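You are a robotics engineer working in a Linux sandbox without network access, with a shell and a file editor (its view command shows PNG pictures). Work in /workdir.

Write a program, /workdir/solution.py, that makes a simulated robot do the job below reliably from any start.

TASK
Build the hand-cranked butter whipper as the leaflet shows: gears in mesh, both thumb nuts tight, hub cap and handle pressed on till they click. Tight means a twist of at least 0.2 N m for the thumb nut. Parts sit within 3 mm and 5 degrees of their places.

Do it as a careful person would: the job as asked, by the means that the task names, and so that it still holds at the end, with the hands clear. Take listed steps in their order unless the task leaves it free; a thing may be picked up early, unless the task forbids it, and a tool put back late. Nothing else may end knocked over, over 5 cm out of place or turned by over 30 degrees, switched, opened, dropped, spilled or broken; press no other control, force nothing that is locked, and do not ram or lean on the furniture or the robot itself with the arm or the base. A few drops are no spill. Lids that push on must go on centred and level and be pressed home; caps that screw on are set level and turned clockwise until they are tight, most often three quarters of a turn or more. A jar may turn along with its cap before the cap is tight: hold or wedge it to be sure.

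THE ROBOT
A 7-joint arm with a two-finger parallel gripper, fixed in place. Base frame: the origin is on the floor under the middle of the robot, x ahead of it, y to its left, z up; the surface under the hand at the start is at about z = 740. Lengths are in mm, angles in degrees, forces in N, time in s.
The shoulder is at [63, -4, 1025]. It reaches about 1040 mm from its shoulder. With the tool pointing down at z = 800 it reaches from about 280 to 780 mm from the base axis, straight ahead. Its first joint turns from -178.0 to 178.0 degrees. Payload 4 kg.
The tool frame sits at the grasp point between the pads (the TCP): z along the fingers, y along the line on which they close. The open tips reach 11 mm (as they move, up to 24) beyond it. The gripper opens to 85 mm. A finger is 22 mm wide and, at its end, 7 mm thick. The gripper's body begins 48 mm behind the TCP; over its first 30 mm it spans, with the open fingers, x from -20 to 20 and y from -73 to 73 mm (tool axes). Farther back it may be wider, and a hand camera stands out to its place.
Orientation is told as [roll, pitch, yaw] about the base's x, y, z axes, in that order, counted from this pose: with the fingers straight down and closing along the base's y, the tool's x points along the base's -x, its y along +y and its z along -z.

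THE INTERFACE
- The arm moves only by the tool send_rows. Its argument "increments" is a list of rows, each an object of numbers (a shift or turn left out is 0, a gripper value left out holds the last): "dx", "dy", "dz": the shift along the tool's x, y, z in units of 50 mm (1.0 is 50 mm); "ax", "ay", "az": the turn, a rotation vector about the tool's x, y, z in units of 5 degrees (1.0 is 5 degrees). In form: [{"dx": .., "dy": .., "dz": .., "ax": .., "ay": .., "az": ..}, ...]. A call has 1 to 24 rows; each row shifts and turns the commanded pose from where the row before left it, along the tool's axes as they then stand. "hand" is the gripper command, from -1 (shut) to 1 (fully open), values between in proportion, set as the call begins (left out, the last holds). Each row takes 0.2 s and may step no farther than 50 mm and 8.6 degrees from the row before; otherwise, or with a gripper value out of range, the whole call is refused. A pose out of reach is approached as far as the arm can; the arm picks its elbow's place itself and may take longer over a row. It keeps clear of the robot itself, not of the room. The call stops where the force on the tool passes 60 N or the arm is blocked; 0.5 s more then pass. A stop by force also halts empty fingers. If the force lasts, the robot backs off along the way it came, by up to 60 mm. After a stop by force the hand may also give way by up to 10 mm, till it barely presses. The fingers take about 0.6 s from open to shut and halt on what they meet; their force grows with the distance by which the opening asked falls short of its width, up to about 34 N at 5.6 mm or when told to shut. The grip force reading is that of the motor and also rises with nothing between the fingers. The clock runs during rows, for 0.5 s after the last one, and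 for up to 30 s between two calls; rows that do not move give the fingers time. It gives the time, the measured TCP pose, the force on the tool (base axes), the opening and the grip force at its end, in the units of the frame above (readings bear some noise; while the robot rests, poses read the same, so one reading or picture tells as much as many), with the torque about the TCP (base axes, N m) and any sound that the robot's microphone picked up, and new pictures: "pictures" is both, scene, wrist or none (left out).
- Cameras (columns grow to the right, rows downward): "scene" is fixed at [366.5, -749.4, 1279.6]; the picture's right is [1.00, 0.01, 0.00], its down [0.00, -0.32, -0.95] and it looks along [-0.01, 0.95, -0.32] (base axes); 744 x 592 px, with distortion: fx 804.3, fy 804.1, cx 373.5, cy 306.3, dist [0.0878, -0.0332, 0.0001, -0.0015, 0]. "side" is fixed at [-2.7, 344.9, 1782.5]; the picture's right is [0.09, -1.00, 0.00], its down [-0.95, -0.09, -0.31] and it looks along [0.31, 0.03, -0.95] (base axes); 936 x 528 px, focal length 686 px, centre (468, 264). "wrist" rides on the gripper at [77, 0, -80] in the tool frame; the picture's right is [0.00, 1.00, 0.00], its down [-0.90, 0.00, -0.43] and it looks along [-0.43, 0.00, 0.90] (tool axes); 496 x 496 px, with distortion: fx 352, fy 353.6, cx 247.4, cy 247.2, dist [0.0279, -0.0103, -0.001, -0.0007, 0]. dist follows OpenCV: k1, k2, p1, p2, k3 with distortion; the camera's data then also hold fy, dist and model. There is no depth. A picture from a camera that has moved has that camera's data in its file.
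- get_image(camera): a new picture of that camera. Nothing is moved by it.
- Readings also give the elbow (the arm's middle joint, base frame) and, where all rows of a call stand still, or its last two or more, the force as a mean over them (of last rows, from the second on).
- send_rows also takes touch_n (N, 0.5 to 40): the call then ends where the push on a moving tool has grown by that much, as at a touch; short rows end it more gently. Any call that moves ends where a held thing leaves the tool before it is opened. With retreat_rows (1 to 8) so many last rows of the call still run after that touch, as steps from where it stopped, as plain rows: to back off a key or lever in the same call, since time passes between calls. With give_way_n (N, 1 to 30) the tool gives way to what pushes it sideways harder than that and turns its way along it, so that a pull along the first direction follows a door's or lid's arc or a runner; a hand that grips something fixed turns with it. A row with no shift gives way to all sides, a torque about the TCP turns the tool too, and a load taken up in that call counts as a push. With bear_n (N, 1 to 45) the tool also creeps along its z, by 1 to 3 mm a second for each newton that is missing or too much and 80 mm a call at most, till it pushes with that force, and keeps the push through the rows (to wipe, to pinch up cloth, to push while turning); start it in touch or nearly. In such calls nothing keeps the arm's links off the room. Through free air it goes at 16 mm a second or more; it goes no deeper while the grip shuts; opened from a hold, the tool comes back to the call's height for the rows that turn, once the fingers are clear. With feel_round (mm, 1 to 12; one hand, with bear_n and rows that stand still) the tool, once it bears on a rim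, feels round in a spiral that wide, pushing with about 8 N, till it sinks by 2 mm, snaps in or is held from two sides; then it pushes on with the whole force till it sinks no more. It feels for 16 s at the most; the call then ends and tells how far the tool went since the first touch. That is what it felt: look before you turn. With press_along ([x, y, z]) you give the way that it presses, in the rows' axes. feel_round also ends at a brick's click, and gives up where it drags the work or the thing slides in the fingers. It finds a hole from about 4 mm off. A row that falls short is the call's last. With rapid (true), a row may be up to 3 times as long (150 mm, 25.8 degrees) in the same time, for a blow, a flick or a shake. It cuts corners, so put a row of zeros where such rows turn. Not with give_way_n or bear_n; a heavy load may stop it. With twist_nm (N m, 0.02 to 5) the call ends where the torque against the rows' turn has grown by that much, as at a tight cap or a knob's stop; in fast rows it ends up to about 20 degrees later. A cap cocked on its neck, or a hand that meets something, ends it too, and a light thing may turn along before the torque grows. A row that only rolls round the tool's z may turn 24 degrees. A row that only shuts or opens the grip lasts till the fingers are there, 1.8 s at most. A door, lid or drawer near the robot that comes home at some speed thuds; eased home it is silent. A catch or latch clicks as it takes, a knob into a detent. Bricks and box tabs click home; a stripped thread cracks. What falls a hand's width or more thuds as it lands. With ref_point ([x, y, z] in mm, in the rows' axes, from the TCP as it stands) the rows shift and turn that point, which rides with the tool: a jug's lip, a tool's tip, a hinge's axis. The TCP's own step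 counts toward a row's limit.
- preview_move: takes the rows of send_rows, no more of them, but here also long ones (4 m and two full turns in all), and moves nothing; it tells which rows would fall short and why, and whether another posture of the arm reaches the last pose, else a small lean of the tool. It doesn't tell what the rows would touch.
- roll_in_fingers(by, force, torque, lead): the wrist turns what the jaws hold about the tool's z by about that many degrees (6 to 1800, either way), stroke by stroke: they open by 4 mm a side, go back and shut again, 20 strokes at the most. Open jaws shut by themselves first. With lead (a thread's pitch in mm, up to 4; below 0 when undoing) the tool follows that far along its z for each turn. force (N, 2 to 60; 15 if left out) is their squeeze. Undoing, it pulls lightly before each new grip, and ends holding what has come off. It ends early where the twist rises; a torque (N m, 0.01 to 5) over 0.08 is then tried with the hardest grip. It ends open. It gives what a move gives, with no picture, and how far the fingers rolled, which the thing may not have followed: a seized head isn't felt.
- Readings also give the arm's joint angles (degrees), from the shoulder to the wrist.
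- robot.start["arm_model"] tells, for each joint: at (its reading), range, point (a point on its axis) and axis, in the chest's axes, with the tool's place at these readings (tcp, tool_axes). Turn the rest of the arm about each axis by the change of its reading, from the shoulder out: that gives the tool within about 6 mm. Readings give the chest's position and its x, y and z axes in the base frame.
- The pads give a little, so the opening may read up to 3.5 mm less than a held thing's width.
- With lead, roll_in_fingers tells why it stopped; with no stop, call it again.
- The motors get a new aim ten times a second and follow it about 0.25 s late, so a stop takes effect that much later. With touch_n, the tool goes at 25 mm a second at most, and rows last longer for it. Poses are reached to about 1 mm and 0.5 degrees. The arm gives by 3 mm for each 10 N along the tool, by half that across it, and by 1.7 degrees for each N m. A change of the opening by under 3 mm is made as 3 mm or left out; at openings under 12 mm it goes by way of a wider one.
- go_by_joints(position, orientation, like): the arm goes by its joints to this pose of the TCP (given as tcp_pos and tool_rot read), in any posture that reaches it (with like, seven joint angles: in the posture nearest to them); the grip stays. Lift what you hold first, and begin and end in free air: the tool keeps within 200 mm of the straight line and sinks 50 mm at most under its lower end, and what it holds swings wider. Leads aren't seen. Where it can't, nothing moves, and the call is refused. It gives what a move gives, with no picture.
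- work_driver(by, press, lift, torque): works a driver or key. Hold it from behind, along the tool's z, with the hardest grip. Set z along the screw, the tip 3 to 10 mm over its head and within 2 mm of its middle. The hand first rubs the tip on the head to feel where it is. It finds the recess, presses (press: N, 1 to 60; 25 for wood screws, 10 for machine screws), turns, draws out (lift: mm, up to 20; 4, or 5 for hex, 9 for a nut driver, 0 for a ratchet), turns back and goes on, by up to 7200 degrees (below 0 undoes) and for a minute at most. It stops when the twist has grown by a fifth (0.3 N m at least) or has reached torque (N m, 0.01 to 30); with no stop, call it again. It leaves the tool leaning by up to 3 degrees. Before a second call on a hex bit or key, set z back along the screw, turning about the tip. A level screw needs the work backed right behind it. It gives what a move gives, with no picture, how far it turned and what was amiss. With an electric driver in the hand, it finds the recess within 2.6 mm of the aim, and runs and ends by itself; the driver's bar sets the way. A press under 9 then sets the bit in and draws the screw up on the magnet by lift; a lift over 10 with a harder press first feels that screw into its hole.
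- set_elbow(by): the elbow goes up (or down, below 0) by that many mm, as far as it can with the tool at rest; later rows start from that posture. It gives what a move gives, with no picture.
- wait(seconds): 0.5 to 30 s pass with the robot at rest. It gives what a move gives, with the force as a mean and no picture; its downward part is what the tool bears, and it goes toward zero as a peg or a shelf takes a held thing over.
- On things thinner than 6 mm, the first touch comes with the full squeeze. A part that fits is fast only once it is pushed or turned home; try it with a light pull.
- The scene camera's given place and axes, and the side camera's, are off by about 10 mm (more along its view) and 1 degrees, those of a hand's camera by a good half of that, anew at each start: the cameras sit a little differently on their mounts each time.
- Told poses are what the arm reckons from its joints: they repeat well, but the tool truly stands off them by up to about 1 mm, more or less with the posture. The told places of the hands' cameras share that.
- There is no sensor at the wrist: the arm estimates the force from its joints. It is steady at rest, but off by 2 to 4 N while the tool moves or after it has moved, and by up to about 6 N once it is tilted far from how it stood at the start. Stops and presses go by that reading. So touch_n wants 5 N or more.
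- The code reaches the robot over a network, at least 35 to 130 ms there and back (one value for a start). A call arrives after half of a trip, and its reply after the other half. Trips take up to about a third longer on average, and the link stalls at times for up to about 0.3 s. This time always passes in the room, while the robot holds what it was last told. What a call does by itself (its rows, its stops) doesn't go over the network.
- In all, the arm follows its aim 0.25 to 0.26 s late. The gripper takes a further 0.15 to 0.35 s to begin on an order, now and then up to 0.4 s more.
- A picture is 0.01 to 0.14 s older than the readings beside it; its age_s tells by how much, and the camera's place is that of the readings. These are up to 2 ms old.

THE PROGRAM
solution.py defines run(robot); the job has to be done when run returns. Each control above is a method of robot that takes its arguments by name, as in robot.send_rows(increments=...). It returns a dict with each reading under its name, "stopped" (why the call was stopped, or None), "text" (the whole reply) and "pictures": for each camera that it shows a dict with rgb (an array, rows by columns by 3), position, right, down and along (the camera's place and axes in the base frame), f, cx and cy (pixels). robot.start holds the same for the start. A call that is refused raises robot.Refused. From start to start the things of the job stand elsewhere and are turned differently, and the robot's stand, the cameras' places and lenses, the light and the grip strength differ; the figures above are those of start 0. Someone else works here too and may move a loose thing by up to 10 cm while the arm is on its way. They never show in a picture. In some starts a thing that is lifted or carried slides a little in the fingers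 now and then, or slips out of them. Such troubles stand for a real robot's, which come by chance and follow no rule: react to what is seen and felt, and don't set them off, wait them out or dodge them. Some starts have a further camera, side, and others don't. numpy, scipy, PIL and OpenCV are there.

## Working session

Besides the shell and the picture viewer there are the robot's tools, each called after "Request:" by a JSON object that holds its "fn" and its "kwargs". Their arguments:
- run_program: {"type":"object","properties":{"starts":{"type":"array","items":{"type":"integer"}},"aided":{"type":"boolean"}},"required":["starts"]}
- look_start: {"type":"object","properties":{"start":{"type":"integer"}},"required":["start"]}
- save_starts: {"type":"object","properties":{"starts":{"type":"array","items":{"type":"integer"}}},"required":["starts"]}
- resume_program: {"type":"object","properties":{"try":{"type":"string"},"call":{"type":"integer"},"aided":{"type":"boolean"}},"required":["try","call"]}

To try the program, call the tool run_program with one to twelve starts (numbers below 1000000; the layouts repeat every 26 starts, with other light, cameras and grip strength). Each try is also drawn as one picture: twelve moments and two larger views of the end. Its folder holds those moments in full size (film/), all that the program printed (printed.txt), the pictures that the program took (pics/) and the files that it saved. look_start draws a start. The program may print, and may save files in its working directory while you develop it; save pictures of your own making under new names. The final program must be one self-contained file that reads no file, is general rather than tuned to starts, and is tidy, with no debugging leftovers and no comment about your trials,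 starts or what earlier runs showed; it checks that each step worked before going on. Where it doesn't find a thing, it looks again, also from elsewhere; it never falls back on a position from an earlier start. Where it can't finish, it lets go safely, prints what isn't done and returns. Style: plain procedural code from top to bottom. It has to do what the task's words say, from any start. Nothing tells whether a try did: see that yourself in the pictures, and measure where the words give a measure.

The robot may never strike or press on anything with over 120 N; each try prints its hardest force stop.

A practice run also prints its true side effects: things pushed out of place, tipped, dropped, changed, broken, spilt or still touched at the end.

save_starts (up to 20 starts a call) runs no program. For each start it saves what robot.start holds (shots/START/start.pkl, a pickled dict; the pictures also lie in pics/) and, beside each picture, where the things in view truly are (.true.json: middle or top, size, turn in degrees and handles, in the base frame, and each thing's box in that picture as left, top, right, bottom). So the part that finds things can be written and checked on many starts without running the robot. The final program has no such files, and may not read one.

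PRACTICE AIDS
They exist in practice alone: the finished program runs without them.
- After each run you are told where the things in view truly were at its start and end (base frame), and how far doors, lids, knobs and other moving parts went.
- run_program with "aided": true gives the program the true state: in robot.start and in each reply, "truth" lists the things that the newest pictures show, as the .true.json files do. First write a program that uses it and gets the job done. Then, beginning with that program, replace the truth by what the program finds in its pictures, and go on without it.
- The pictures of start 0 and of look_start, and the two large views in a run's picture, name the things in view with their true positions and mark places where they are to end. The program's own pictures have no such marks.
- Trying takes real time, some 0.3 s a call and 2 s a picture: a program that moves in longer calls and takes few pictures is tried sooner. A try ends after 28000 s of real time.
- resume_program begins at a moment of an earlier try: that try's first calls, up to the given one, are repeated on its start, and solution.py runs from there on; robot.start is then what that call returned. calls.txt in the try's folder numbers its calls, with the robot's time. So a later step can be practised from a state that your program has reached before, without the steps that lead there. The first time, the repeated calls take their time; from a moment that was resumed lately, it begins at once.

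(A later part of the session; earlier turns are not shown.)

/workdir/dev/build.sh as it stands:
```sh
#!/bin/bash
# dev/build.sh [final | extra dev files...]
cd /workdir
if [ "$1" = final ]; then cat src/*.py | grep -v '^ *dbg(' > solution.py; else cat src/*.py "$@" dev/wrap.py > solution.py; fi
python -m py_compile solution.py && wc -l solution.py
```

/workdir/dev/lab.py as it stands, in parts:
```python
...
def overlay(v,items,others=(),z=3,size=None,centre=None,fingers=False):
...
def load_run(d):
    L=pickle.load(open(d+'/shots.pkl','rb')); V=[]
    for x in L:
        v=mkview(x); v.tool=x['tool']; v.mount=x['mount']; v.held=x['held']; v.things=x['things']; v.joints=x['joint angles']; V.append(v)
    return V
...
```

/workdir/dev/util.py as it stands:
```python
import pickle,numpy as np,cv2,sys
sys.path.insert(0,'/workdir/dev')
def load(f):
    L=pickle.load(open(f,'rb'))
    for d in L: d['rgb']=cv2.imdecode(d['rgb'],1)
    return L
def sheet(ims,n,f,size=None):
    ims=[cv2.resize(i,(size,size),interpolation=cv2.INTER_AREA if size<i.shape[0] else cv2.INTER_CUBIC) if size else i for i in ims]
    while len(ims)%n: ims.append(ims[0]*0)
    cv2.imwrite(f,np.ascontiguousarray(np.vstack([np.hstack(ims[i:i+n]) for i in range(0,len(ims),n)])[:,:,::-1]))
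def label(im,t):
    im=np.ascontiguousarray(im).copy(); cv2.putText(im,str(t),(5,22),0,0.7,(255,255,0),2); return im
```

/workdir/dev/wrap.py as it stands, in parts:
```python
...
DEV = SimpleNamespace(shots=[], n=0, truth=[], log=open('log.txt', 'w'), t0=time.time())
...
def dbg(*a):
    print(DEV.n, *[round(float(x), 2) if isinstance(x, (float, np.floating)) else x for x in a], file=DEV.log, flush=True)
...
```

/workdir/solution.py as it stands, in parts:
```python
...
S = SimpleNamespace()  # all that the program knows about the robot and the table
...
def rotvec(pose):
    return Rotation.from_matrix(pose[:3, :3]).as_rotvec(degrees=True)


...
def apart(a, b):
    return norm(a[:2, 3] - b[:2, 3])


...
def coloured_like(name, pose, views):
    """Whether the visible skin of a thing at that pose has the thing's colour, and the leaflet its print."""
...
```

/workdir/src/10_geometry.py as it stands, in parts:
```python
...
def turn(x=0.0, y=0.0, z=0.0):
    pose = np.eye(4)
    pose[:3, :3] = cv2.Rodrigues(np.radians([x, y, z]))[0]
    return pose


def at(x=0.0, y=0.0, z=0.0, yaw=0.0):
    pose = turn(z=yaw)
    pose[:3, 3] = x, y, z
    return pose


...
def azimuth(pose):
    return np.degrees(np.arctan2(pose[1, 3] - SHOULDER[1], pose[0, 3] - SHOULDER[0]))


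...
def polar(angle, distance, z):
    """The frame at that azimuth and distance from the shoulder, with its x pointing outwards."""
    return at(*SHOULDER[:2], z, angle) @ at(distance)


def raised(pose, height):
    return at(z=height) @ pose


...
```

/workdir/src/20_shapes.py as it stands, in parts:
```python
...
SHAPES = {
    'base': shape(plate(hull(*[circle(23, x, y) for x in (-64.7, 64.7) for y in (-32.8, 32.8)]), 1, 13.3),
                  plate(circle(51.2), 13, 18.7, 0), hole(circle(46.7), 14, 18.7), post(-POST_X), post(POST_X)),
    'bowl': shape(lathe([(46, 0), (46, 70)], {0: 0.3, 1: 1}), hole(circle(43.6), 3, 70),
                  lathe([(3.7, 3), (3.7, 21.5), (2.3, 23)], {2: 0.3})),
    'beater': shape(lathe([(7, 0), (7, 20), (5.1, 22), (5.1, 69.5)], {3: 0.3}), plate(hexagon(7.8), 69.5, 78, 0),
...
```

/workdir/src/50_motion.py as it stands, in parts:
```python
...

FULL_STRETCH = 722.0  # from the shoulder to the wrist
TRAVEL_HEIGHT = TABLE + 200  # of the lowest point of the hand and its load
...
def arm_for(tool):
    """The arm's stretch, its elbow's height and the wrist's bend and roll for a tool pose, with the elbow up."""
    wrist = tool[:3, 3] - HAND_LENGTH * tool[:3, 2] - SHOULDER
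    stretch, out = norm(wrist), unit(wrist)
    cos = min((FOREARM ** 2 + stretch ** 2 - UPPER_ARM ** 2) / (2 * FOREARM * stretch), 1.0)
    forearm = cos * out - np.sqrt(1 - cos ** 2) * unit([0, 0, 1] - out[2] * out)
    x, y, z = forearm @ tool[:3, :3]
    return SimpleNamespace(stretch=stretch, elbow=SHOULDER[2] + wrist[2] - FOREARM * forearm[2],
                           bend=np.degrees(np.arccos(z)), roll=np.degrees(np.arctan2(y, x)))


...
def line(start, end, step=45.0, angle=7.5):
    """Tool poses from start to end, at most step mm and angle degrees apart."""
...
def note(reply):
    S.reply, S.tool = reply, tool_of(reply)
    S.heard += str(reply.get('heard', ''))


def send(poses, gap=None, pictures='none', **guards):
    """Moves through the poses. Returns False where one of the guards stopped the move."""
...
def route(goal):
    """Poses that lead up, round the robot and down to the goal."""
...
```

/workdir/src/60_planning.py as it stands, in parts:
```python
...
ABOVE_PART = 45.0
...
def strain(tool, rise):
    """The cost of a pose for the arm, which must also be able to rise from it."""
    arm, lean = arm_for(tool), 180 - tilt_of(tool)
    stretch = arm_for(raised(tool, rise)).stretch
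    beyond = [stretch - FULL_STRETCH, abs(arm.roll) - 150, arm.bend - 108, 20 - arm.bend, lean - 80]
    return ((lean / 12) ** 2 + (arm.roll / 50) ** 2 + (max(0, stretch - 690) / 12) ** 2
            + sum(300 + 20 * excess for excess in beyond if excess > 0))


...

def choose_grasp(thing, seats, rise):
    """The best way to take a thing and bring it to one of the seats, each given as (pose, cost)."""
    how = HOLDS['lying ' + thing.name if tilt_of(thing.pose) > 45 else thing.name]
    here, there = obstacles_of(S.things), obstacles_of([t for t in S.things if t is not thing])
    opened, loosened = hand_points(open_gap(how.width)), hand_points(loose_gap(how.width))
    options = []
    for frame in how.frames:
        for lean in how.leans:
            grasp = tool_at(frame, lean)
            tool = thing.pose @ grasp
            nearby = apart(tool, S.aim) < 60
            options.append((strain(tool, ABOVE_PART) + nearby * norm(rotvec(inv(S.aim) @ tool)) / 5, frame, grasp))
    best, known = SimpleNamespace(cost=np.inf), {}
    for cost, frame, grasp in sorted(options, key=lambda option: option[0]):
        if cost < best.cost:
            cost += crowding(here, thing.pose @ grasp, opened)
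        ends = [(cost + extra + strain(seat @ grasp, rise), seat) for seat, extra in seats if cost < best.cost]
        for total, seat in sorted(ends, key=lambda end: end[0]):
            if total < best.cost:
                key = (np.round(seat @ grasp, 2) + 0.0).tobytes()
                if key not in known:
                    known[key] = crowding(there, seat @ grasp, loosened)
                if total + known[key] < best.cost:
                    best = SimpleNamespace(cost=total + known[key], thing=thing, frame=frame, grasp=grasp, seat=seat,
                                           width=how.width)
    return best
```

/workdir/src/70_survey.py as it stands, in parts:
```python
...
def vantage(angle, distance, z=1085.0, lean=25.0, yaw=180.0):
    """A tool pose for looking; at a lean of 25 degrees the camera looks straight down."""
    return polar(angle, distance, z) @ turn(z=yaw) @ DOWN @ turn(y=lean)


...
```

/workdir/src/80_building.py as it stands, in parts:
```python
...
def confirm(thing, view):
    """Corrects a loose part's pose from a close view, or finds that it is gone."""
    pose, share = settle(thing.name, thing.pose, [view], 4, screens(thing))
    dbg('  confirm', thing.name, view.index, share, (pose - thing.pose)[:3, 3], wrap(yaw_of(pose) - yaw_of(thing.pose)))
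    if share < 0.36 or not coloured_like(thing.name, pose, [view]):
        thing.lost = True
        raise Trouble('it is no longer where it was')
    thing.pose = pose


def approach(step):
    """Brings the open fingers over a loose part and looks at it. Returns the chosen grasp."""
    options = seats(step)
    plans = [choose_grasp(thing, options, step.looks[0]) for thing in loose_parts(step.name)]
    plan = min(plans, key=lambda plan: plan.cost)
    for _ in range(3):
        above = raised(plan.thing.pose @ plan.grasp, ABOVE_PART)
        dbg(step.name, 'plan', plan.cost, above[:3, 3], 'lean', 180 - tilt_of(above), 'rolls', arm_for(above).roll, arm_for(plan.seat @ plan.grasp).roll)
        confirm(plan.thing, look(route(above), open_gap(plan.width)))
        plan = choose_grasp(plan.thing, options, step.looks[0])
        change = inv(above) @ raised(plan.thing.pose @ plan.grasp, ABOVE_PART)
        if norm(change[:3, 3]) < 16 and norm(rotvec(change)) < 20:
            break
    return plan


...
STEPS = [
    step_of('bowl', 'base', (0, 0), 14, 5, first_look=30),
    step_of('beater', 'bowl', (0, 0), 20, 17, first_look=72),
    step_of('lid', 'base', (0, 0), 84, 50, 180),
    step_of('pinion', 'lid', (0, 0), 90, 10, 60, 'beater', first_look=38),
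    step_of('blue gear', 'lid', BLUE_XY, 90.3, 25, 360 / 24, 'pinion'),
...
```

View /workdir/start0/pics/000_scene.png

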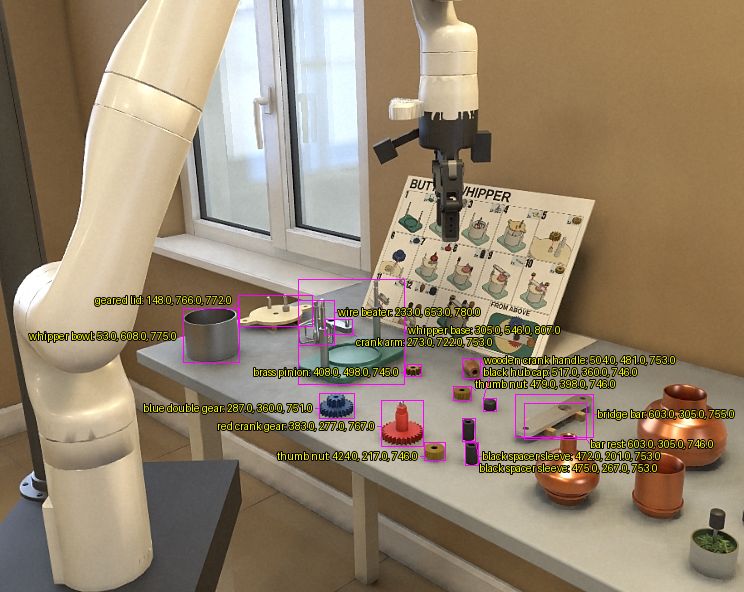

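```bash
cd /workdir; cat dev/lab.py; cat tmp/p1.py; cat dev/show.py; ls runs | tail -12; ls tmp | head -80; df -h /workdir | tail -1
```

```text
import sys,glob,pickle,time; sys.path.insert(0,'/workdir/dev')
for f in sorted(glob.glob('/workdir/src/*.py')): exec(compile(open(f).read(),f,'exec'))
from util import sheet,label
np.set_printoptions(precision=2,suppress=True,linewidth=170)
def mkview(d):
    p=dict(d); p['rgb']=cv2.imdecode(d['rgb'],1)
    v=view_of(dict(pictures={'wrist':p},tcp_pos=d['tcp_pos'],tool_rot=d['tool_rot'],finger_gap=d['finger_gap'])); v.tag=d.get('tag'); v.truth=d.get('truth'); v.raw=p['rgb']; return v
def views(f):
    L=pickle.load(open(f,'rb'))
    if isinstance(L,dict): L=L['shots']
    return [mkview(d) for d in L]
def overlay(v,items,others=(),z=3,size=None,centre=None,fingers=False):
    im=cv2.resize(np.clip(255*(v.rgb/255)**0.8,0,255).astype(np.uint8),None,fx=z,fy=z,interpolation=cv2.INTER_CUBIC); allp=[]
    for form,pose in items:
        rows=visible_edges(v,SHAPES[form] if isinstance(form,str) else form,pose,others)
        px=project(v,apply(inv(camera_of(v))@pose,rows[:,:3])); allp.append(px)
        for p,w in zip(px,rows[:,9]): cv2.circle(im,tuple(np.round(((p+0.5)*z-0.5)*16).astype(int).tolist()),14,(0,255,255) if w>0.8 else (255,0,255),-1,cv2.LINE_AA,4)
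    if fingers:
        u,w=np.meshgrid(np.arange(496),np.arange(496)); d=np.stack([(u-v.lens[0,2])/v.lens[0,0],(w-v.lens[1,2])/v.lens[1,1],u*0+1.],-1).reshape(-1,3)*400
        m=behind_fingers(v,apply(camera_of(v),d),0).reshape(496,496).astype(np.uint8)
        cv2.drawContours(im,cv2.findContours(cv2.resize(m,None,fx=z,fy=z),cv2.RETR_LIST,cv2.CHAIN_APPROX_NONE)[0],-1,(255,255,0),1)
    if size:
        allp=np.vstack(allp) if allp else np.zeros((0,2))
        c=(np.array(centre) if centre is not None else (allp.min(0)+allp.max(0))/2 if len(allp) else np.array([248,248]))*z
        im=cv2.getRectSubPix(im,(size,size),(float(round(c[0]))-.5,float(round(c[1]))-.5))
    return im
LYING=at(z=13)@turn(y=90)@at(z=-17.5)
NAMES={'whipper base':'base','whipper bowl':'bowl','geared lid':'lid','bridge bar':'bar','wire beater':'beater','brass pinion':'pinion','blue double gear':'blue gear','red crank gear':'red gear','crank arm':'crank','black spacer sleeve':'sleeve','thumb nut':'nut','black hub cap':'cap','wooden crank handle':'handle','whipper leaflet':'leaflet'}
def true_pose(t):
    n=NAMES[t['name']]; c=t['centre']; z=c[2]-t['size'][2]/2
    if n=='handle' and t['tilt']>45: return at(c[0],c[1],c[2]-13,t['yaw'])@LYING
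    if abs(z-740)<1: z=740
    P=at(c[0],c[1],z,t['yaw'])
    return P@at(-22) if n=='crank' else P@at(4,0) if n=='beater' else P
X0=nudge([1.7,-0.79,10.75,-0.61,-0.54,0.14])
def load_run(d):
    L=pickle.load(open(d+'/shots.pkl','rb')); V=[]
    for x in L:
        v=mkview(x); v.tool=x['tool']; v.mount=x['mount']; v.held=x['held']; v.things=x['things']; v.joints=x['joint angles']; V.append(v)
    return V
def truths(V):
    T=[]
    for v in V:
        for t in v.truth or []:
            if t['name'] in NAMES and not any(o['name']==t['name'] and o['centre']==t['centre'] for o in T): T.append(t)
    return [(NAMES[t['name']],true_pose(t)@at(0,-90*(t['name']=='whipper leaflet'))) for t in T]
def dbg(*a): pass
exec(open('/workdir/dev/lab.py').read())
sys.path.insert(0,'/workdir/tmp'); from tr import truth
# offline: plan all steps on the true layouts
for s in map(int,sys.argv[1:]):
    T=[(NAMES[t['name']],true_pose(t)) for t in truth(s) if t['name'] in NAMES]
    S.things=[SimpleNamespace(name=n,pose=p@at(0,-90,2) if n=='leaflet' else p,built=n=='base',lost=False) for n,p in T]
    S.base=built('base'); S.foreign=cKDTree([[0,0,0]]); S.aim=vantage(0,300); txt=''; t0=time.time()
    for st in STEPS:
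        P=[choose_grasp(t,seats(st),st.looks[0]) for t in S.things if t.name==st.name and not t.built]
        if not P:
            txt+=f' {st.name}:none'; S.things.append(SimpleNamespace(name=st.name,pose=seats(st)[0][0],built=True)); continue
        p=min(P,key=lambda p:p.cost); a=p.thing.pose@p.grasp; b=p.seat@p.grasp
        f=lambda t,h:"r%.0f st%.0f roll%.0f bend%.0f"%(radius(t),arm_for(raised(t,h)).stretch,arm_for(t).roll,arm_for(t).bend)
        if p.cost>60: txt+=f"\n   [{st.name} {p.cost:.0f}: {strain(a,45):.0f}+{strain(b,st.looks[0]):.0f} lean{180-tilt_of(a):.0f} part yaw-az {wrap(yaw_of(p.thing.pose)-azimuth(p.thing.pose)):.0f} pick {f(a,45)} place {f(b,st.looks[0])} base r{radius(S.base.pose):.0f} yaw-az {wrap(yaw_of(S.base.pose)-azimuth(S.base.pose)):.0f}]"
        p.thing.pose=p.seat; p.thing.built=True
        if st.name=='lid' and abs(wrap(yaw_of(p.seat)-yaw_of(S.base.pose)))>90: S.base.pose=S.base.pose@turn(z=180)
    print(s,txt,f'{time.time()-t0:.0f}s',flush=True)
import sys; sys.path.insert(0,'/workdir/dev')
from util import *
L=load(sys.argv[1]+'/shots.pkl'); a=int(sys.argv[2]) if len(sys.argv)>2 else 0; b=int(sys.argv[3]) if len(sys.argv)>3 else a+16
print(len(L)); sheet([label(d['rgb'],f"{i} {d['tag']}") for i,d in list(enumerate(L))[a:b]],4,'/workdir/tmp/a.jpg')
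016_start0
017_start0
018_start0
019_start0
020_start0
021_start0
022_start0
023_start42
023_start43
023_start44
023_start45
024_start0
P0.pkl
a.jpg
a.png
b.png
c.png
cand0.pkl
cand9.pkl
d.png
m_scene_0.jpg
m_scene_1.jpg
m_scene_2.jpg
m_side_0.jpg
m_side_1.jpg
m_wrist_0.jpg
m_wrist_1.jpg
map26.png
map27.png
map28.png
map29.png
map30.png
map31.png
map32.png
map33.png
map34.png
map35.png
map36.png
map37.png
map38.png
map39.png
map40.png
map41.png
map42.png
map43.png
map44.png
map45.png
map50.png
mounts.pkl
o1.txt
o2.txt
p1.py
s1.py
s2.py
s3.py
s4.py
s5.py
s6.py
s7.py
s8.py
s9.py
stat0.pkl
stat9.pkl
t1.py
t2.py
t3.py
t4.py
tr.py
/dev/vda        252G  2.1G   80G   3% /
```

```bash
cd /workdir; sed -i 's/^FULL_STRETCH = 722.0/FULL_STRETCH = 730.0/; s/cos = min((FOREARM \*\* 2 + stretch \*\* 2 - UPPER_ARM \*\* 2) \/ (2 \* FOREARM \* stretch), 1.0)/cos = np.clip((FOREARM ** 2 + stretch ** 2 - UPPER_ARM ** 2) \/ (2 * FOREARM * stretch), -1, 1)/' src/50_motion.py; sed -i 's/abs(arm.roll) - 150/abs(arm.roll) - 170/' src/60_planning.py; grep -n "FULL_STRETCH =\|np.clip((FORE" src/50_motion.py; dev/build.sh
```

```text
5:FULL_STRETCH = 730.0  # from the shoulder to the wrist
14:    cos = np.clip((FOREARM ** 2 + stretch ** 2 - UPPER_ARM ** 2) / (2 * FOREARM * stretch), -1, 1)
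1395 solution.py
```

Request:
{"fn": "run_program", "kwargs": {"starts": [0], "aided": true}}

```text
start 0: the program ran to its end; ended at 118 s after 35 calls; force stops 0; side effects: none; picture: runs/025_start0/film.png
truly, at the start (base frame, mm): whipper base middle [305.0, 546.0, 807.0], turned -129.0 degrees; whipper bowl middle [53.0, 608.0, 775.0], turned 44.0 degrees; geared lid middle [148.0, 766.0, 772.0], turned 36.0 degrees; bridge bar middle [603.0, 305.0, 755.0], turned 43.0 degrees; wire beater middle [233.0, 653.0, 780.0], turned 28.0 degrees; brass pinion middle [408.0, 498.0, 745.0], turned -136.0 degrees; blue double gear middle [287.0, 360.0, 751.0], turned 127.0 degrees; red crank gear middle [383.0, 277.0, 767.0], turned -106.0 degrees; crank arm middle [273.0, 722.0, 753.0], turned -48.0 degrees; black spacer sleeve middle [472.0, 201.0, 753.0], turned 69.0 degrees; black spacer sleeve middle [475.0, 267.0, 753.0], turned 85.0 degrees; thumb nut middle [424.0, 217.0, 746.0], turned 47.0 degrees; thumb nut middle [479.0, 398.0, 746.0], turned 141.0 degrees; black hub cap middle [517.0, 360.0, 746.0], turned 102.0 degrees; wooden crank handle middle [504.0, 481.0, 753.0], turned 101.0 degrees; bar rest middle [603.0, 305.0, 746.0], turned -47.0 degrees
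truly, at the end (base frame, mm): whipper base middle [305.0, 546.0, 807.0], turned -129.0 degrees; whipper bowl middle [53.0, 608.0, 775.0], turned 44.0 degrees; geared lid middle [148.0, 766.0, 772.0], turned 36.0 degrees; bridge bar middle [603.0, 305.0, 755.0], turned 43.0 degrees; wire beater middle [233.0, 653.0, 780.0], turned 28.0 degrees; brass pinion middle [408.0, 498.0, 745.0], turned -136.0 degrees; blue double gear middle [287.0, 360.0, 751.0], turned 127.0 degrees; red crank gear middle [383.0, 277.0, 767.0], turned -106.0 degrees; crank arm middle [273.0, 722.0, 753.0], turned -48.0 degrees; black spacer sleeve middle [472.0, 201.0, 753.0], turned 69.0 degrees; black spacer sleeve middle [475.0, 267.0, 753.0], turned 85.0 degrees; thumb nut middle [424.0, 217.0, 746.0], turned 47.0 degrees; thumb nut middle [479.0, 398.0, 746.0], turned 141.0 degrees; black hub cap middle [517.0, 360.0, 746.0], turned 102.0 degrees; wooden crank handle middle [504.0, 481.0, 753.0], turned 101.0 degrees; lid rest middle [148.0, 766.0, 746.0], turned -54.0 degrees
bowl: it is no longer where it was
bowl: it is no longer where it was
bowl: it is no longer where it was
Stopped (it is no longer where it was). Not done: bowl, beater, lid, pinion, blue gear, red gear, sleeve, sleeve, bar, nut, nut, crank, cap, handle
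calls 35 pics 29 real 223 clock 117.6
```

```bash
cd /workdir; cat runs/025_start0/log.txt; python dev/show.py runs/025_start0 17 29
```

```text
19 calibration 0.55 [ 1.3 -1.1 11.1] [-0.7 -0.4  0.2]
19 survey, missing []
19 bowl plan 1.3 [ 96.6 596.2 857. ] lean 0.0 rolls -11.15 -1.57
20   confirm bowl 19 0.61 [-0.1 -0.   0.1] -1.23
20 bowl plan 1.3 [  9.7 596.6 857.1] lean 0.0 rolls 9.29 4.86
21   confirm bowl 20 0.74 [-0.4  0.   0.2] -1.5
21 TROUBLE bowl it is no longer where it was
26 found again bowl [ 53.1 607.8 740. ] from [ 53.2 607.5 739.9]
26 bowl plan 1.31 [  9.9 595.9 857.2] lean 0.0 rolls 10.59 4.86
27   confirm bowl 24 0.74 [-0.3 -0.5  0.2] -1.06
27 TROUBLE bowl it is no longer where it was
32 found again bowl [ 53.  607.8 740. ] from [ 53.1 607.8 740. ]
32 bowl plan 1.3 [  9.8 596.1 857.2] lean 0.0 rolls 10.31 4.86
33   confirm bowl 28 0.74 [-0.3 -0.4  0.3] -0.77
33 TROUBLE bowl it is no longer where it was
29
```

View /workdir/tmp/a.jpg

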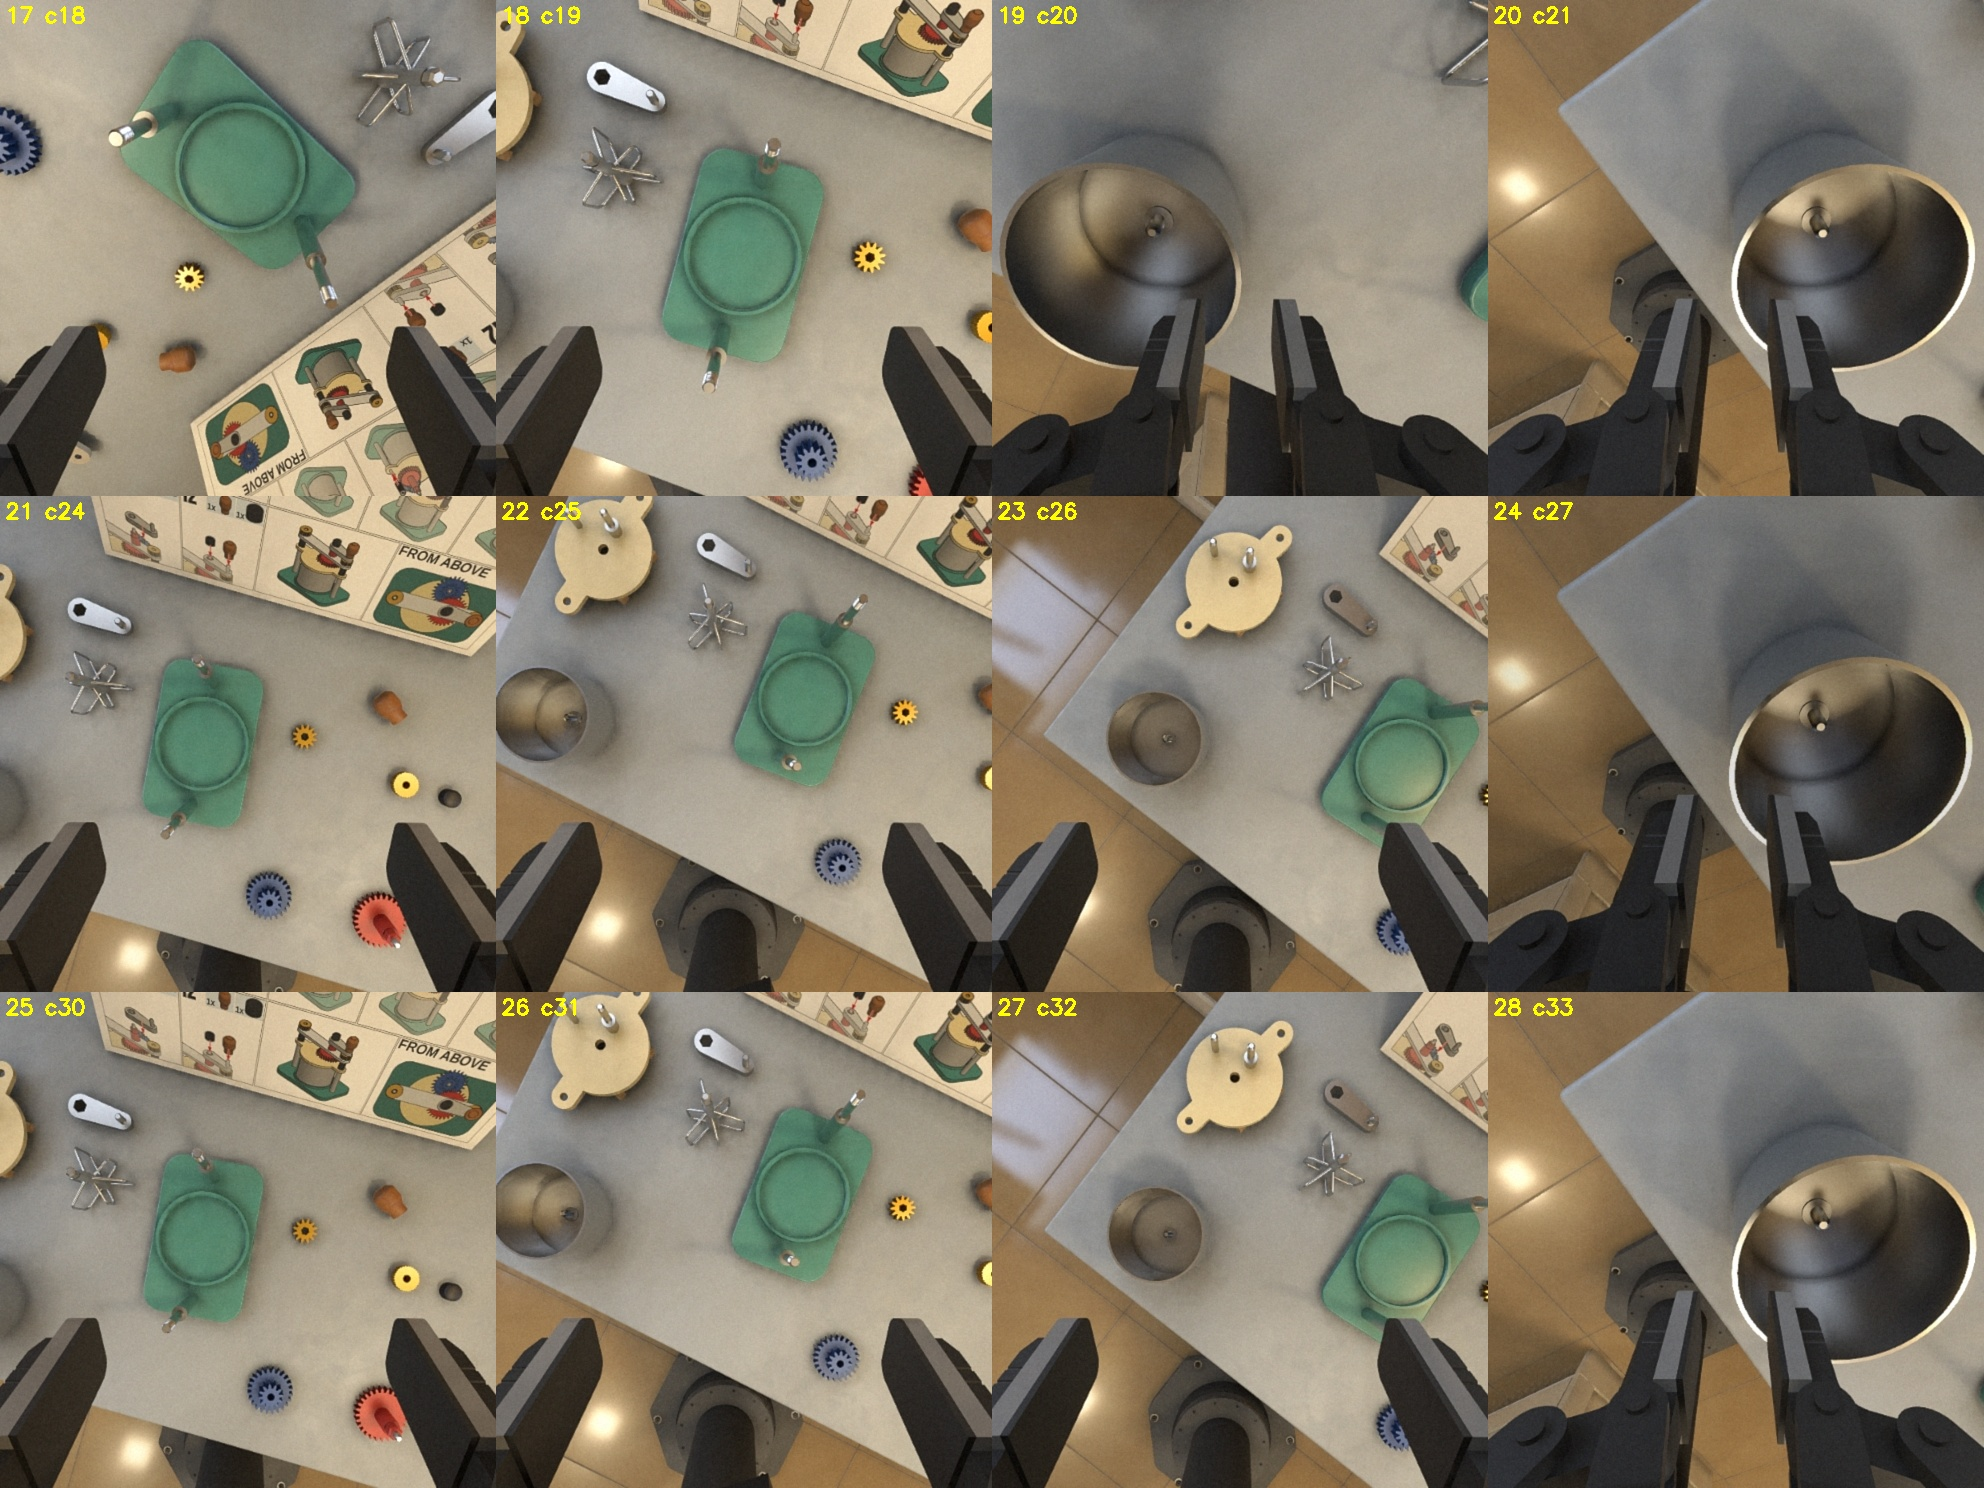

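```bash
cd /workdir; python - <<'E'
import re
def sub(f,a,b,n=1):
    s=open(f).read(); assert s.count(a)>=1,(f,a); open(f,'w').write(s.replace(a,b) if n==0 else s.replace(a,b,n))
sub('src/80_building.py',"if share < 0.36 or not coloured_like(thing.name, pose, [view]):","if share < 0.36 or share < 0.5 and not coloured_like(thing.name, pose, [view]):")
sub('src/60_planning.py',"def choose_grasp(thing, seats, rise):\n    \"\"\"The best way to take a thing and bring it to one of the seats, each given as (pose, cost).\"\"\"","def choose_grasp(thing, seats, rise, hovering=False):\n    \"\"\"The best way to take a thing and bring it to one of the seats, each given as (pose, cost).\"\"\"")
sub('src/60_planning.py',"""            nearby = apart(tool, S.aim) < 60
            options.append((strain(tool, ABOVE_PART) + nearby * norm(rotvec(inv(S.aim) @ tool)) / 5, frame, grasp))""","""            detour = hovering * min(12, (apart(tool, S.aim) + norm(rotvec(inv(S.aim) @ tool))) / 4)
            options.append((strain(tool, ABOVE_PART) + detour, frame, grasp))""")
sub('src/80_building.py',"plan = choose_grasp(plan.thing, options, step.looks[0])","plan = choose_grasp(plan.thing, options, step.looks[0], hovering=True)")
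E
cat > dev/ed.py <<'E'
def sub(f,a,b,n=1):
    f='/workdir/src/'+f if not f.startswith(('/','dev')) else f
    s=open(f).read(); assert s.count(a)>=1,(f,a); assert n==0 or s.count(a)==n,(f,a,s.count(a)); open(f,'w').write(s.replace(a,b))
E
cat >> dev/wrap.py <<'E'
_build = build
def build(step):
    k = [i for i, s in enumerate(ALL_STEPS) if s is step][0]
    state = {a: b for a, b in vars(S).items() if a not in ('robot', 'reply')}
    pickle.dump((k, state), open(f'state_{DEV.n}.pkl', 'wb')); dbg('==== STEP', k, step.name, 'clock', S.reply['clock'])
    _build(step)
ALL_STEPS = list(STEPS)
E
cat > dev/resume.sh <<'E'
#!/bin/bash
# dev/resume.sh RUN CALL [LAST_STEP]: dev build that goes on from the saved state
cd /workdir; dev/build.sh >/dev/null
python - "$@" >> solution.py <<'P'
import sys,base64,zlib
b=base64.b64encode(zlib.compress(open(f'runs/{sys.argv[1]}/state_{sys.argv[2]}.pkl','rb').read())).decode()
print(f'''
import base64, zlib
_k, _state = pickle.loads(zlib.decompress(base64.b64decode("{b}")))
STEPS[:] = STEPS[_k:{int(sys.argv[3])+1 if len(sys.argv)>3 else ''}]
def take_normal_posture(): DEV.n = {sys.argv[2]}
def survey_table(): vars(S).update(_state)
''')
P
python -m py_compile solution.py && echo ok
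E
chmod +x dev/resume.sh; dev/build.sh; head -5 runs/025_start0/calls.txt
```

```text
1402 solution.py
1 4.2 s send_rows
2 5.9 s send_rows
3 7.6 s send_rows
4 9.3 s send_rows
5 11.0 s send_rows
```

Request:
{"fn": "run_program", "kwargs": {"starts": [0], "aided": true}}

```text
start 0: the program ran to its end; ended at 340 s after 168 calls; force stops 0; side effects: none; picture: runs/026_start0/film.png
truly, at the start (base frame, mm): whipper base middle [305.0, 546.0, 807.0], turned -129.0 degrees; whipper bowl middle [53.0, 608.0, 775.0], turned 44.0 degrees; geared lid middle [148.0, 766.0, 772.0], turned 36.0 degrees; bridge bar middle [603.0, 305.0, 755.0], turned 43.0 degrees; wire beater middle [233.0, 653.0, 780.0], turned 28.0 degrees; brass pinion middle [408.0, 498.0, 745.0], turned -136.0 degrees; blue double gear middle [287.0, 360.0, 751.0], turned 127.0 degrees; red crank gear middle [383.0, 277.0, 767.0], turned -106.0 degrees; crank arm middle [273.0, 722.0, 753.0], turned -48.0 degrees; black spacer sleeve middle [472.0, 201.0, 753.0], turned 69.0 degrees; black spacer sleeve middle [475.0, 267.0, 753.0], turned 85.0 degrees; thumb nut middle [424.0, 217.0, 746.0], turned 47.0 degrees; thumb nut middle [479.0, 398.0, 746.0], turned 141.0 degrees; black hub cap middle [517.0, 360.0, 746.0], turned 102.0 degrees; wooden crank handle middle [504.0, 481.0, 753.0], turned 101.0 degrees; bar rest middle [603.0, 305.0, 746.0], turned -47.0 degrees
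truly, at the end (base frame, mm): whipper base middle [305.0, 546.0, 807.0], turned -129.0 degrees; whipper bowl middle [306.0, 545.0, 789.0], turned 30.0 degrees; geared lid middle [147.0, 769.0, 772.0], turned 35.0 degrees; bridge bar middle [603.0, 305.0, 755.0], turned 43.0 degrees; wire beater middle [302.0, 547.0, 800.0], turned -30.0 degrees; brass pinion middle [408.0, 498.0, 745.0], turned -136.0 degrees; blue double gear middle [287.0, 360.0, 751.0], turned 127.0 degrees; red crank gear middle [383.0, 277.0, 767.0], turned -106.0 degrees; crank arm middle [273.0, 722.0, 753.0], turned -48.0 degrees; black spacer sleeve middle [472.0, 201.0, 753.0], turned 69.0 degrees; black spacer sleeve middle [475.0, 267.0, 753.0], turned 85.0 degrees; thumb nut middle [424.0, 217.0, 746.0], turned 47.0 degrees; thumb nut middle [479.0, 398.0, 746.0], turned 141.0 degrees; black hub cap middle [517.0, 360.0, 746.0], turned 102.0 degrees; wooden crank handle middle [504.0, 481.0, 753.0], turned 101.0 degrees; lid rest middle [147.0, 766.0, 746.0], turned -54.0 degrees
lid: it does not go on
lid: it does not go on
lid: it does not go on
Stopped (it does not go on). Not done: lid, pinion, blue gear, red gear, sleeve, sleeve, bar, nut, nut, crank, cap, handle
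calls 168 pics 55 real 667 clock 339.8
```

```bash
cd /workdir; head -75 runs/026_start0/log.txt; ls runs/026_start0
```

```text
19 calibration 0.55 [ 1.2 -1.1 11.1] [-0.7 -0.4  0.2]
19 survey, missing []
19 ==== STEP 0 bowl clock 46.9
19 bowl plan 1.3 [ 96.5 596.1 857. ] lean 0.0 rolls -11.04 -1.57
20   confirm bowl 19 0.61 [-0.   0.2  0. ] -0.89
23   around 20 left 0.33 0.47 [ 0.  -0.1 -0.2] [0.3 0.4 0.7]
25   grip 21 0.42 [ 0.2  0.2 -0. ] [ 0.  -0.7  0.7] gap 2.4
26   grip 22 0.5 [ 0.  0. -0.] [-0.1  0.4  0. ] gap 2.4
26   base 0.46 [ 0.3  0.1 -0. ] -0.07
26   off [ 0.1 -0.1 30.2] [ 0.8 -0.5 -0.2]
27   grip 23 0.52 [-0. -0.  0.] [-0.  -0.  -0.1] gap 2.4
27   base 0.39 [ 0.9 -0.5 -0. ] 0.74
27   off [-0.7  1.2 10.3] [-0.1  0.4 -0.2]
28   lowered 0 left -0.29 [-0.1 -0.8] [0.5, -0.7, 4.3]
30   seated 24 0.69 [ 0.  -0.4 -0.1] -0.31
32 ==== STEP 1 beater clock 100.3
32 beater plan 3.79 [236.6 655.  860.9] lean 0.0 rolls 42.55 -5.73
33   confirm beater 25 0.64 [-0.3  0.2 -0. ] -0.01
36   around 26 left 0.26 0.6 [0.2 0.  0.2] [0.2 0.8 0.6]
38   grip 27 0.58 [ 0.1 -0.2  0.1] [ 0.1 -0.2 -0.2] gap 10.3
39   grip 28 0.67 [-0.1 -0.1  0. ] [-0.2  0.3  0.1] gap 10.3
39   base 0.46 [-0.5 -0.2 -0. ] -0.03
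39   host bowl 0.77 [ 0.  -0.2  0.2] -0.02
39   off [ 1.9  0.1 71.8] [0.4 0.1 0.2]
40   grip 29 0.66 [-0.  0.  0.] [-0.1  0.2  0. ] gap 10.3
40   base 0.44 [-0.3  0.7 -0. ] -0.65
40   host bowl 0.71 [ 0.5 -0.4  0. ] -0.03
40   off [-0.8  0.6 21.3] [ 0.5  0.1 -0.2]
41   lowered 0 left -0.02 [0.2 0.1] [-1.0, 0.4, 2.7]
43   seated 30 0.69 [ 0.1 -0.6 -0.4] 0.3
45 ==== STEP 2 lid clock 126.8
45 lid plan 17.59 [167.1 776.3 844. ] lean 16.44 rolls 16.41 -143.6
46   confirm lid 31 0.83 [-0.5 -0.1 -0.2] 0.11
49   around 32 left -0.21 0.78 [0.3 0.2 0.2] [0.1 0.3 0.1]
51   grip 33 0.75 [-0.  -0.1  0. ] [-0.1  0.   0.1] gap 7.7
53   grip 34 0.76 [-0. -0. -0.] [ 0.1 -0.  -0. ] gap 7.7
53   base 0.41 [0.3 2.5 0. ] 0.14
53   off [ 0.4 -3.  63.6] [-0.   0.   0.2]
54   grip 35 0.77 [-0. -0.  0.] [0. 0. 0.] gap 7.7
54   base 0.43 [-0.1  0.3  0. ] -0.02
54   off [ 0.1 -0.  54.5] [ 0.   0.1 -0.3]
55   lowered 0 left 49.76 [0.4 0.6] [-0.2, -0.7, 1.2]
56   grip 36 0.77 [-0. -0.  0.] [-0.1 -0.1  0. ] gap 7.7
56   base 0.43 [0.1 0.1 0. ] 0.0
56   off [ 0.2 -0.4 54.5] [0.1 0.1 0.2]
57   lowered 1 left 50.01 [-0.1  1.3] [-0.6, -1.2, 1.4]
59   lowered 2 left 49.91 [-0.1  1.9] [-0.8, -0.6, 1.6]
61   lowered 3 left 50.01 [0.3 1.7] [-0.2, -1.0, 1.0]
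63   lowered 4 left 49.91 [0.  1.6] [-0.9, -0.1, 1.3]
64   grip 37 0.77 [-0.   0.   0.1] [0. 0. 0.] gap 7.7
64   base 0.42 [-0.1  0.   0. ] 0.04
64   off [-0.6  0.3 55.1] [0.1 0.1 0.2]
65   lowered 5 left 50.02 [0.5 1. ] [-0.7, -0.7, 0.9]
67   lowered 6 left 50.02 [0.6 1.3] [-1.4, -0.9, 0.7]
69   lowered 7 left 47.62 [1.  0.5] [-0.8, -0.5, 0.1]
71   lowered 8 left 50.02 [1.1 2.1] [0.4, -0.6, 1.1]
72   grip 38 0.76 [-0.1 -0.   0.1] [-0.2  0.5 -0.2] gap 7.7
72   base 0.36 [-0.   0.4  0. ] 0.23
72   off [ 0.8 -0.3 54.8] [-0.4 -0.5 -0.7]
73   lowered 9 left 50.0 [1.  1.4] [-1.7, 0.4, 0.1]
75   lowered 10 left 48.2 [-0.1 -0.2] [-0.7, -1.1, 0.3]
77   lowered 11 left 50.1 [0.4 0.6] [-0.8, -0.1, 1.0]
79   lowered 12 left 49.9 [0.3 0.8] [-0.5, -0.9, 0.4]
79 TROUBLE lid it does not go on
86 ==== STEP 2 lid clock 199.4
86 lid plan 18.49 [166.5 777.1 844. ] lean 15.73 rolls 15.99 -143.24
87   confirm lid 39 0.82 [-0.3  0.8  0.8] -0.73
90   around 40 left 0.96 0.8 [-0.  -0.3 -0.6] [ 0.1 -0.6  1. ]
92   grip 41 0.76 [ 0.1 -0.1 -0.2] [-0.1 -0.   0. ] gap 7.7
94   grip 42 0.77 [ 0.  -0.  -0.1] [-0.1  0.  -0. ] gap 7.7
94   base 0.36 [0.5 0.8 0. ] 0.4
94   off [-1.9 -2.  64.3] [-0.1 -0.2 -0.7]
95   grip 43 0.78 [-0.  0. -0.] [-0.  0.  0.] gap 7.7
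95   base 0.38 [ 0.3 -0.  -0. ] 0.04
95   off [ 0.4 -0.2 54.6] [ 0.1 -0.1 -0.2]
calls.txt
film
film.png
log.txt
pics
printed.txt
shots.pkl
solution.py
state_127.pkl
state_19.pkl
state_32.pkl
state_45.pkl
state_86.pkl
```

```bash
cd /workdir; cat > dev/ov.py <<'E'
exec(open('/workdir/dev/lab.py').read())
# ov.py RUN idx.. : overlay of what the program believes AFTER that picture (next shot's state) -> tmp/a.jpg
V=load_run('/workdir/runs/'+sys.argv[1]); ims=[]; z=2
for a in sys.argv[2:]:
    raw=a.endswith('r'); i=int(a.rstrip('r')); v=V[i]; w=V[min(i+1,len(V)-1)]; S.mount=w.mount
    items=[(n,p) for n,p,b in w.things if n!='leaflet' and not(v.held and n==v.held[0] and not b)]
    if v.held: items.append((v.held[0],v.tool@(w.held[1] if w.held else v.held[1])))
    im=overlay(v,[] if raw else items,[(SHAPES[n],p) for n,p in items],z)
    ims.append(label(im,f'{i} {v.tag}'))
sheet(ims,2,'/workdir/tmp/a.jpg')
E
python dev/ov.py 026_start0 35r 35 23 29
```

```text
(no output)
```

View /workdir/tmp/a.jpg

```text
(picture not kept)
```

```bash
cd /workdir; cat > dev/x_track.py <<'E'


def run(robot):
    S.robot, S.held, S.heard, S.things, S.camera_places = robot, None, '', [], []
    note(robot.start); S.aim = S.tool
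    import time
    def go(tag, poses, **k):
        t=time.time(); send(poses, **k)
        F = polar(azimuth(S.aim), 0, 0)[:3, :3]
        dbg(f'{tag:14s}', np.array2string(F.T @ (S.tool - S.aim)[:3, 3], precision=2), np.array2string(F.T @ rotvec(S.tool @ inv(S.aim)), precision=2), S.reply['contact_force'], round(time.time()-t,2))
    for r, lean, yaw in ((600, 0, 180), (690, 16, 180), (600, 16, 40)):
        P = vantage(55, r, 960, lean, yaw)
        F = polar(azimuth(P), 0, 0)[:3, :3]
        def sh(x=0, y=0, z=0): return at(*F @ [x, y, z]) @ S.aim
        go('route', route(raised(P, 60))); go('rest', [S.aim])
        go('down40', line(S.aim, sh(z=-40), 15)); go('rest', [S.aim]); go('rest5', [S.aim] * 5)
        go('down9', line(S.aim, sh(z=-9), 15))
        go('down5 slow', line(S.aim, sh(z=-5), 4), touch_n=6)
        go('down20 slow', line(S.aim, sh(z=-20), 4), touch_n=6)
        for k in range(3): go('x+0.7', [sh(0.7)])
        for k in range(4): go('x-0.7', [sh(-0.7)])
        go('down5 slow', line(S.aim, sh(z=-5), 4), touch_n=6)
        for k in range(3): go('y+0.7', [sh(y=0.7)])
        for k in range(4): go('y-0.7', [sh(y=-0.7)])
        go('down5 slow', line(S.aim, sh(z=-5), 4), touch_n=6)
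        go('up3', [sh(z=3)]); go('down3', line(S.aim, sh(z=-3), 4), touch_n=6)
        go('up8', [sh(z=8)]); go('down3', line(S.aim, sh(z=-3), 4), touch_n=6); go('down3', line(S.aim, sh(z=-3), 4), touch_n=6)
        for y in (5, -5):
            go(f'y{y}', [sh(y=y)]); go('down10', line(S.aim, sh(z=-10), 4), touch_n=6)
        go('up20', [sh(z=20)])
        for x in (5, -5):
            go(f'x{x}', [sh(x=x)]); go('down10', line(S.aim, sh(z=-10), 4), touch_n=6)
        for a in (1, 1, -1, -1, -1):
            go(f'yaw{a}', [S.aim @ turn(z=a)])
E
dev/build.sh dev/x_track.py
```

```text
1436 solution.py
```

Request:
{"fn": "run_program", "kwargs": {"starts": [0], "aided": true}}

```text
start 0: the program ran to its end; ended at 129 s after 130 calls; force stops 0; side effects: none; picture: runs/027_start0/film.png
truly, at the start (base frame, mm): whipper base middle [305.0, 546.0, 807.0], turned -129.0 degrees; whipper bowl middle [53.0, 608.0, 775.0], turned 44.0 degrees; geared lid middle [148.0, 766.0, 772.0], turned 36.0 degrees; bridge bar middle [603.0, 305.0, 755.0], turned 43.0 degrees; wire beater middle [233.0, 653.0, 780.0], turned 28.0 degrees; brass pinion middle [408.0, 498.0, 745.0], turned -136.0 degrees; blue double gear middle [287.0, 360.0, 751.0], turned 127.0 degrees; red crank gear middle [383.0, 277.0, 767.0], turned -106.0 degrees; crank arm middle [273.0, 722.0, 753.0], turned -48.0 degrees; black spacer sleeve middle [472.0, 201.0, 753.0], turned 69.0 degrees; black spacer sleeve middle [475.0, 267.0, 753.0], turned 85.0 degrees; thumb nut middle [424.0, 217.0, 746.0], turned 47.0 degrees; thumb nut middle [479.0, 398.0, 746.0], turned 141.0 degrees; black hub cap middle [517.0, 360.0, 746.0], turned 102.0 degrees; wooden crank handle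 middle [504.0, 481.0, 753.0], turned 101.0 degrees; bar rest middle [603.0, 305.0, 746.0], turned -47.0 degrees
truly, at the end (base frame, mm): whipper base middle [305.0, 546.0, 807.0], turned -129.0 degrees; whipper bowl middle [53.0, 608.0, 775.0], turned 44.0 degrees; geared lid middle [148.0, 766.0, 772.0], turned 36.0 degrees; bridge bar middle [603.0, 305.0, 755.0], turned 43.0 degrees; wire beater middle [233.0, 653.0, 780.0], turned 28.0 degrees; brass pinion middle [408.0, 498.0, 745.0], turned -136.0 degrees; blue double gear middle [287.0, 360.0, 751.0], turned 127.0 degrees; red crank gear middle [383.0, 277.0, 767.0], turned -106.0 degrees; crank arm middle [273.0, 722.0, 753.0], turned -48.0 degrees; black spacer sleeve middle [472.0, 201.0, 753.0], turned 69.0 degrees; black spacer sleeve middle [475.0, 267.0, 753.0], turned 85.0 degrees; thumb nut middle [424.0, 217.0, 746.0], turned 47.0 degrees; thumb nut middle [479.0, 398.0, 746.0], turned 141.0 degrees; black hub cap middle [517.0, 360.0, 746.0], turned 102.0 degrees; wooden crank handle middle [504.0, 481.0, 753.0], turned 101.0 degrees; whipper leaflet middle [529.0, 703.0, 873.0], turned -45.0 degrees
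calls 130 pics 0 real 168 clock 129.3
```

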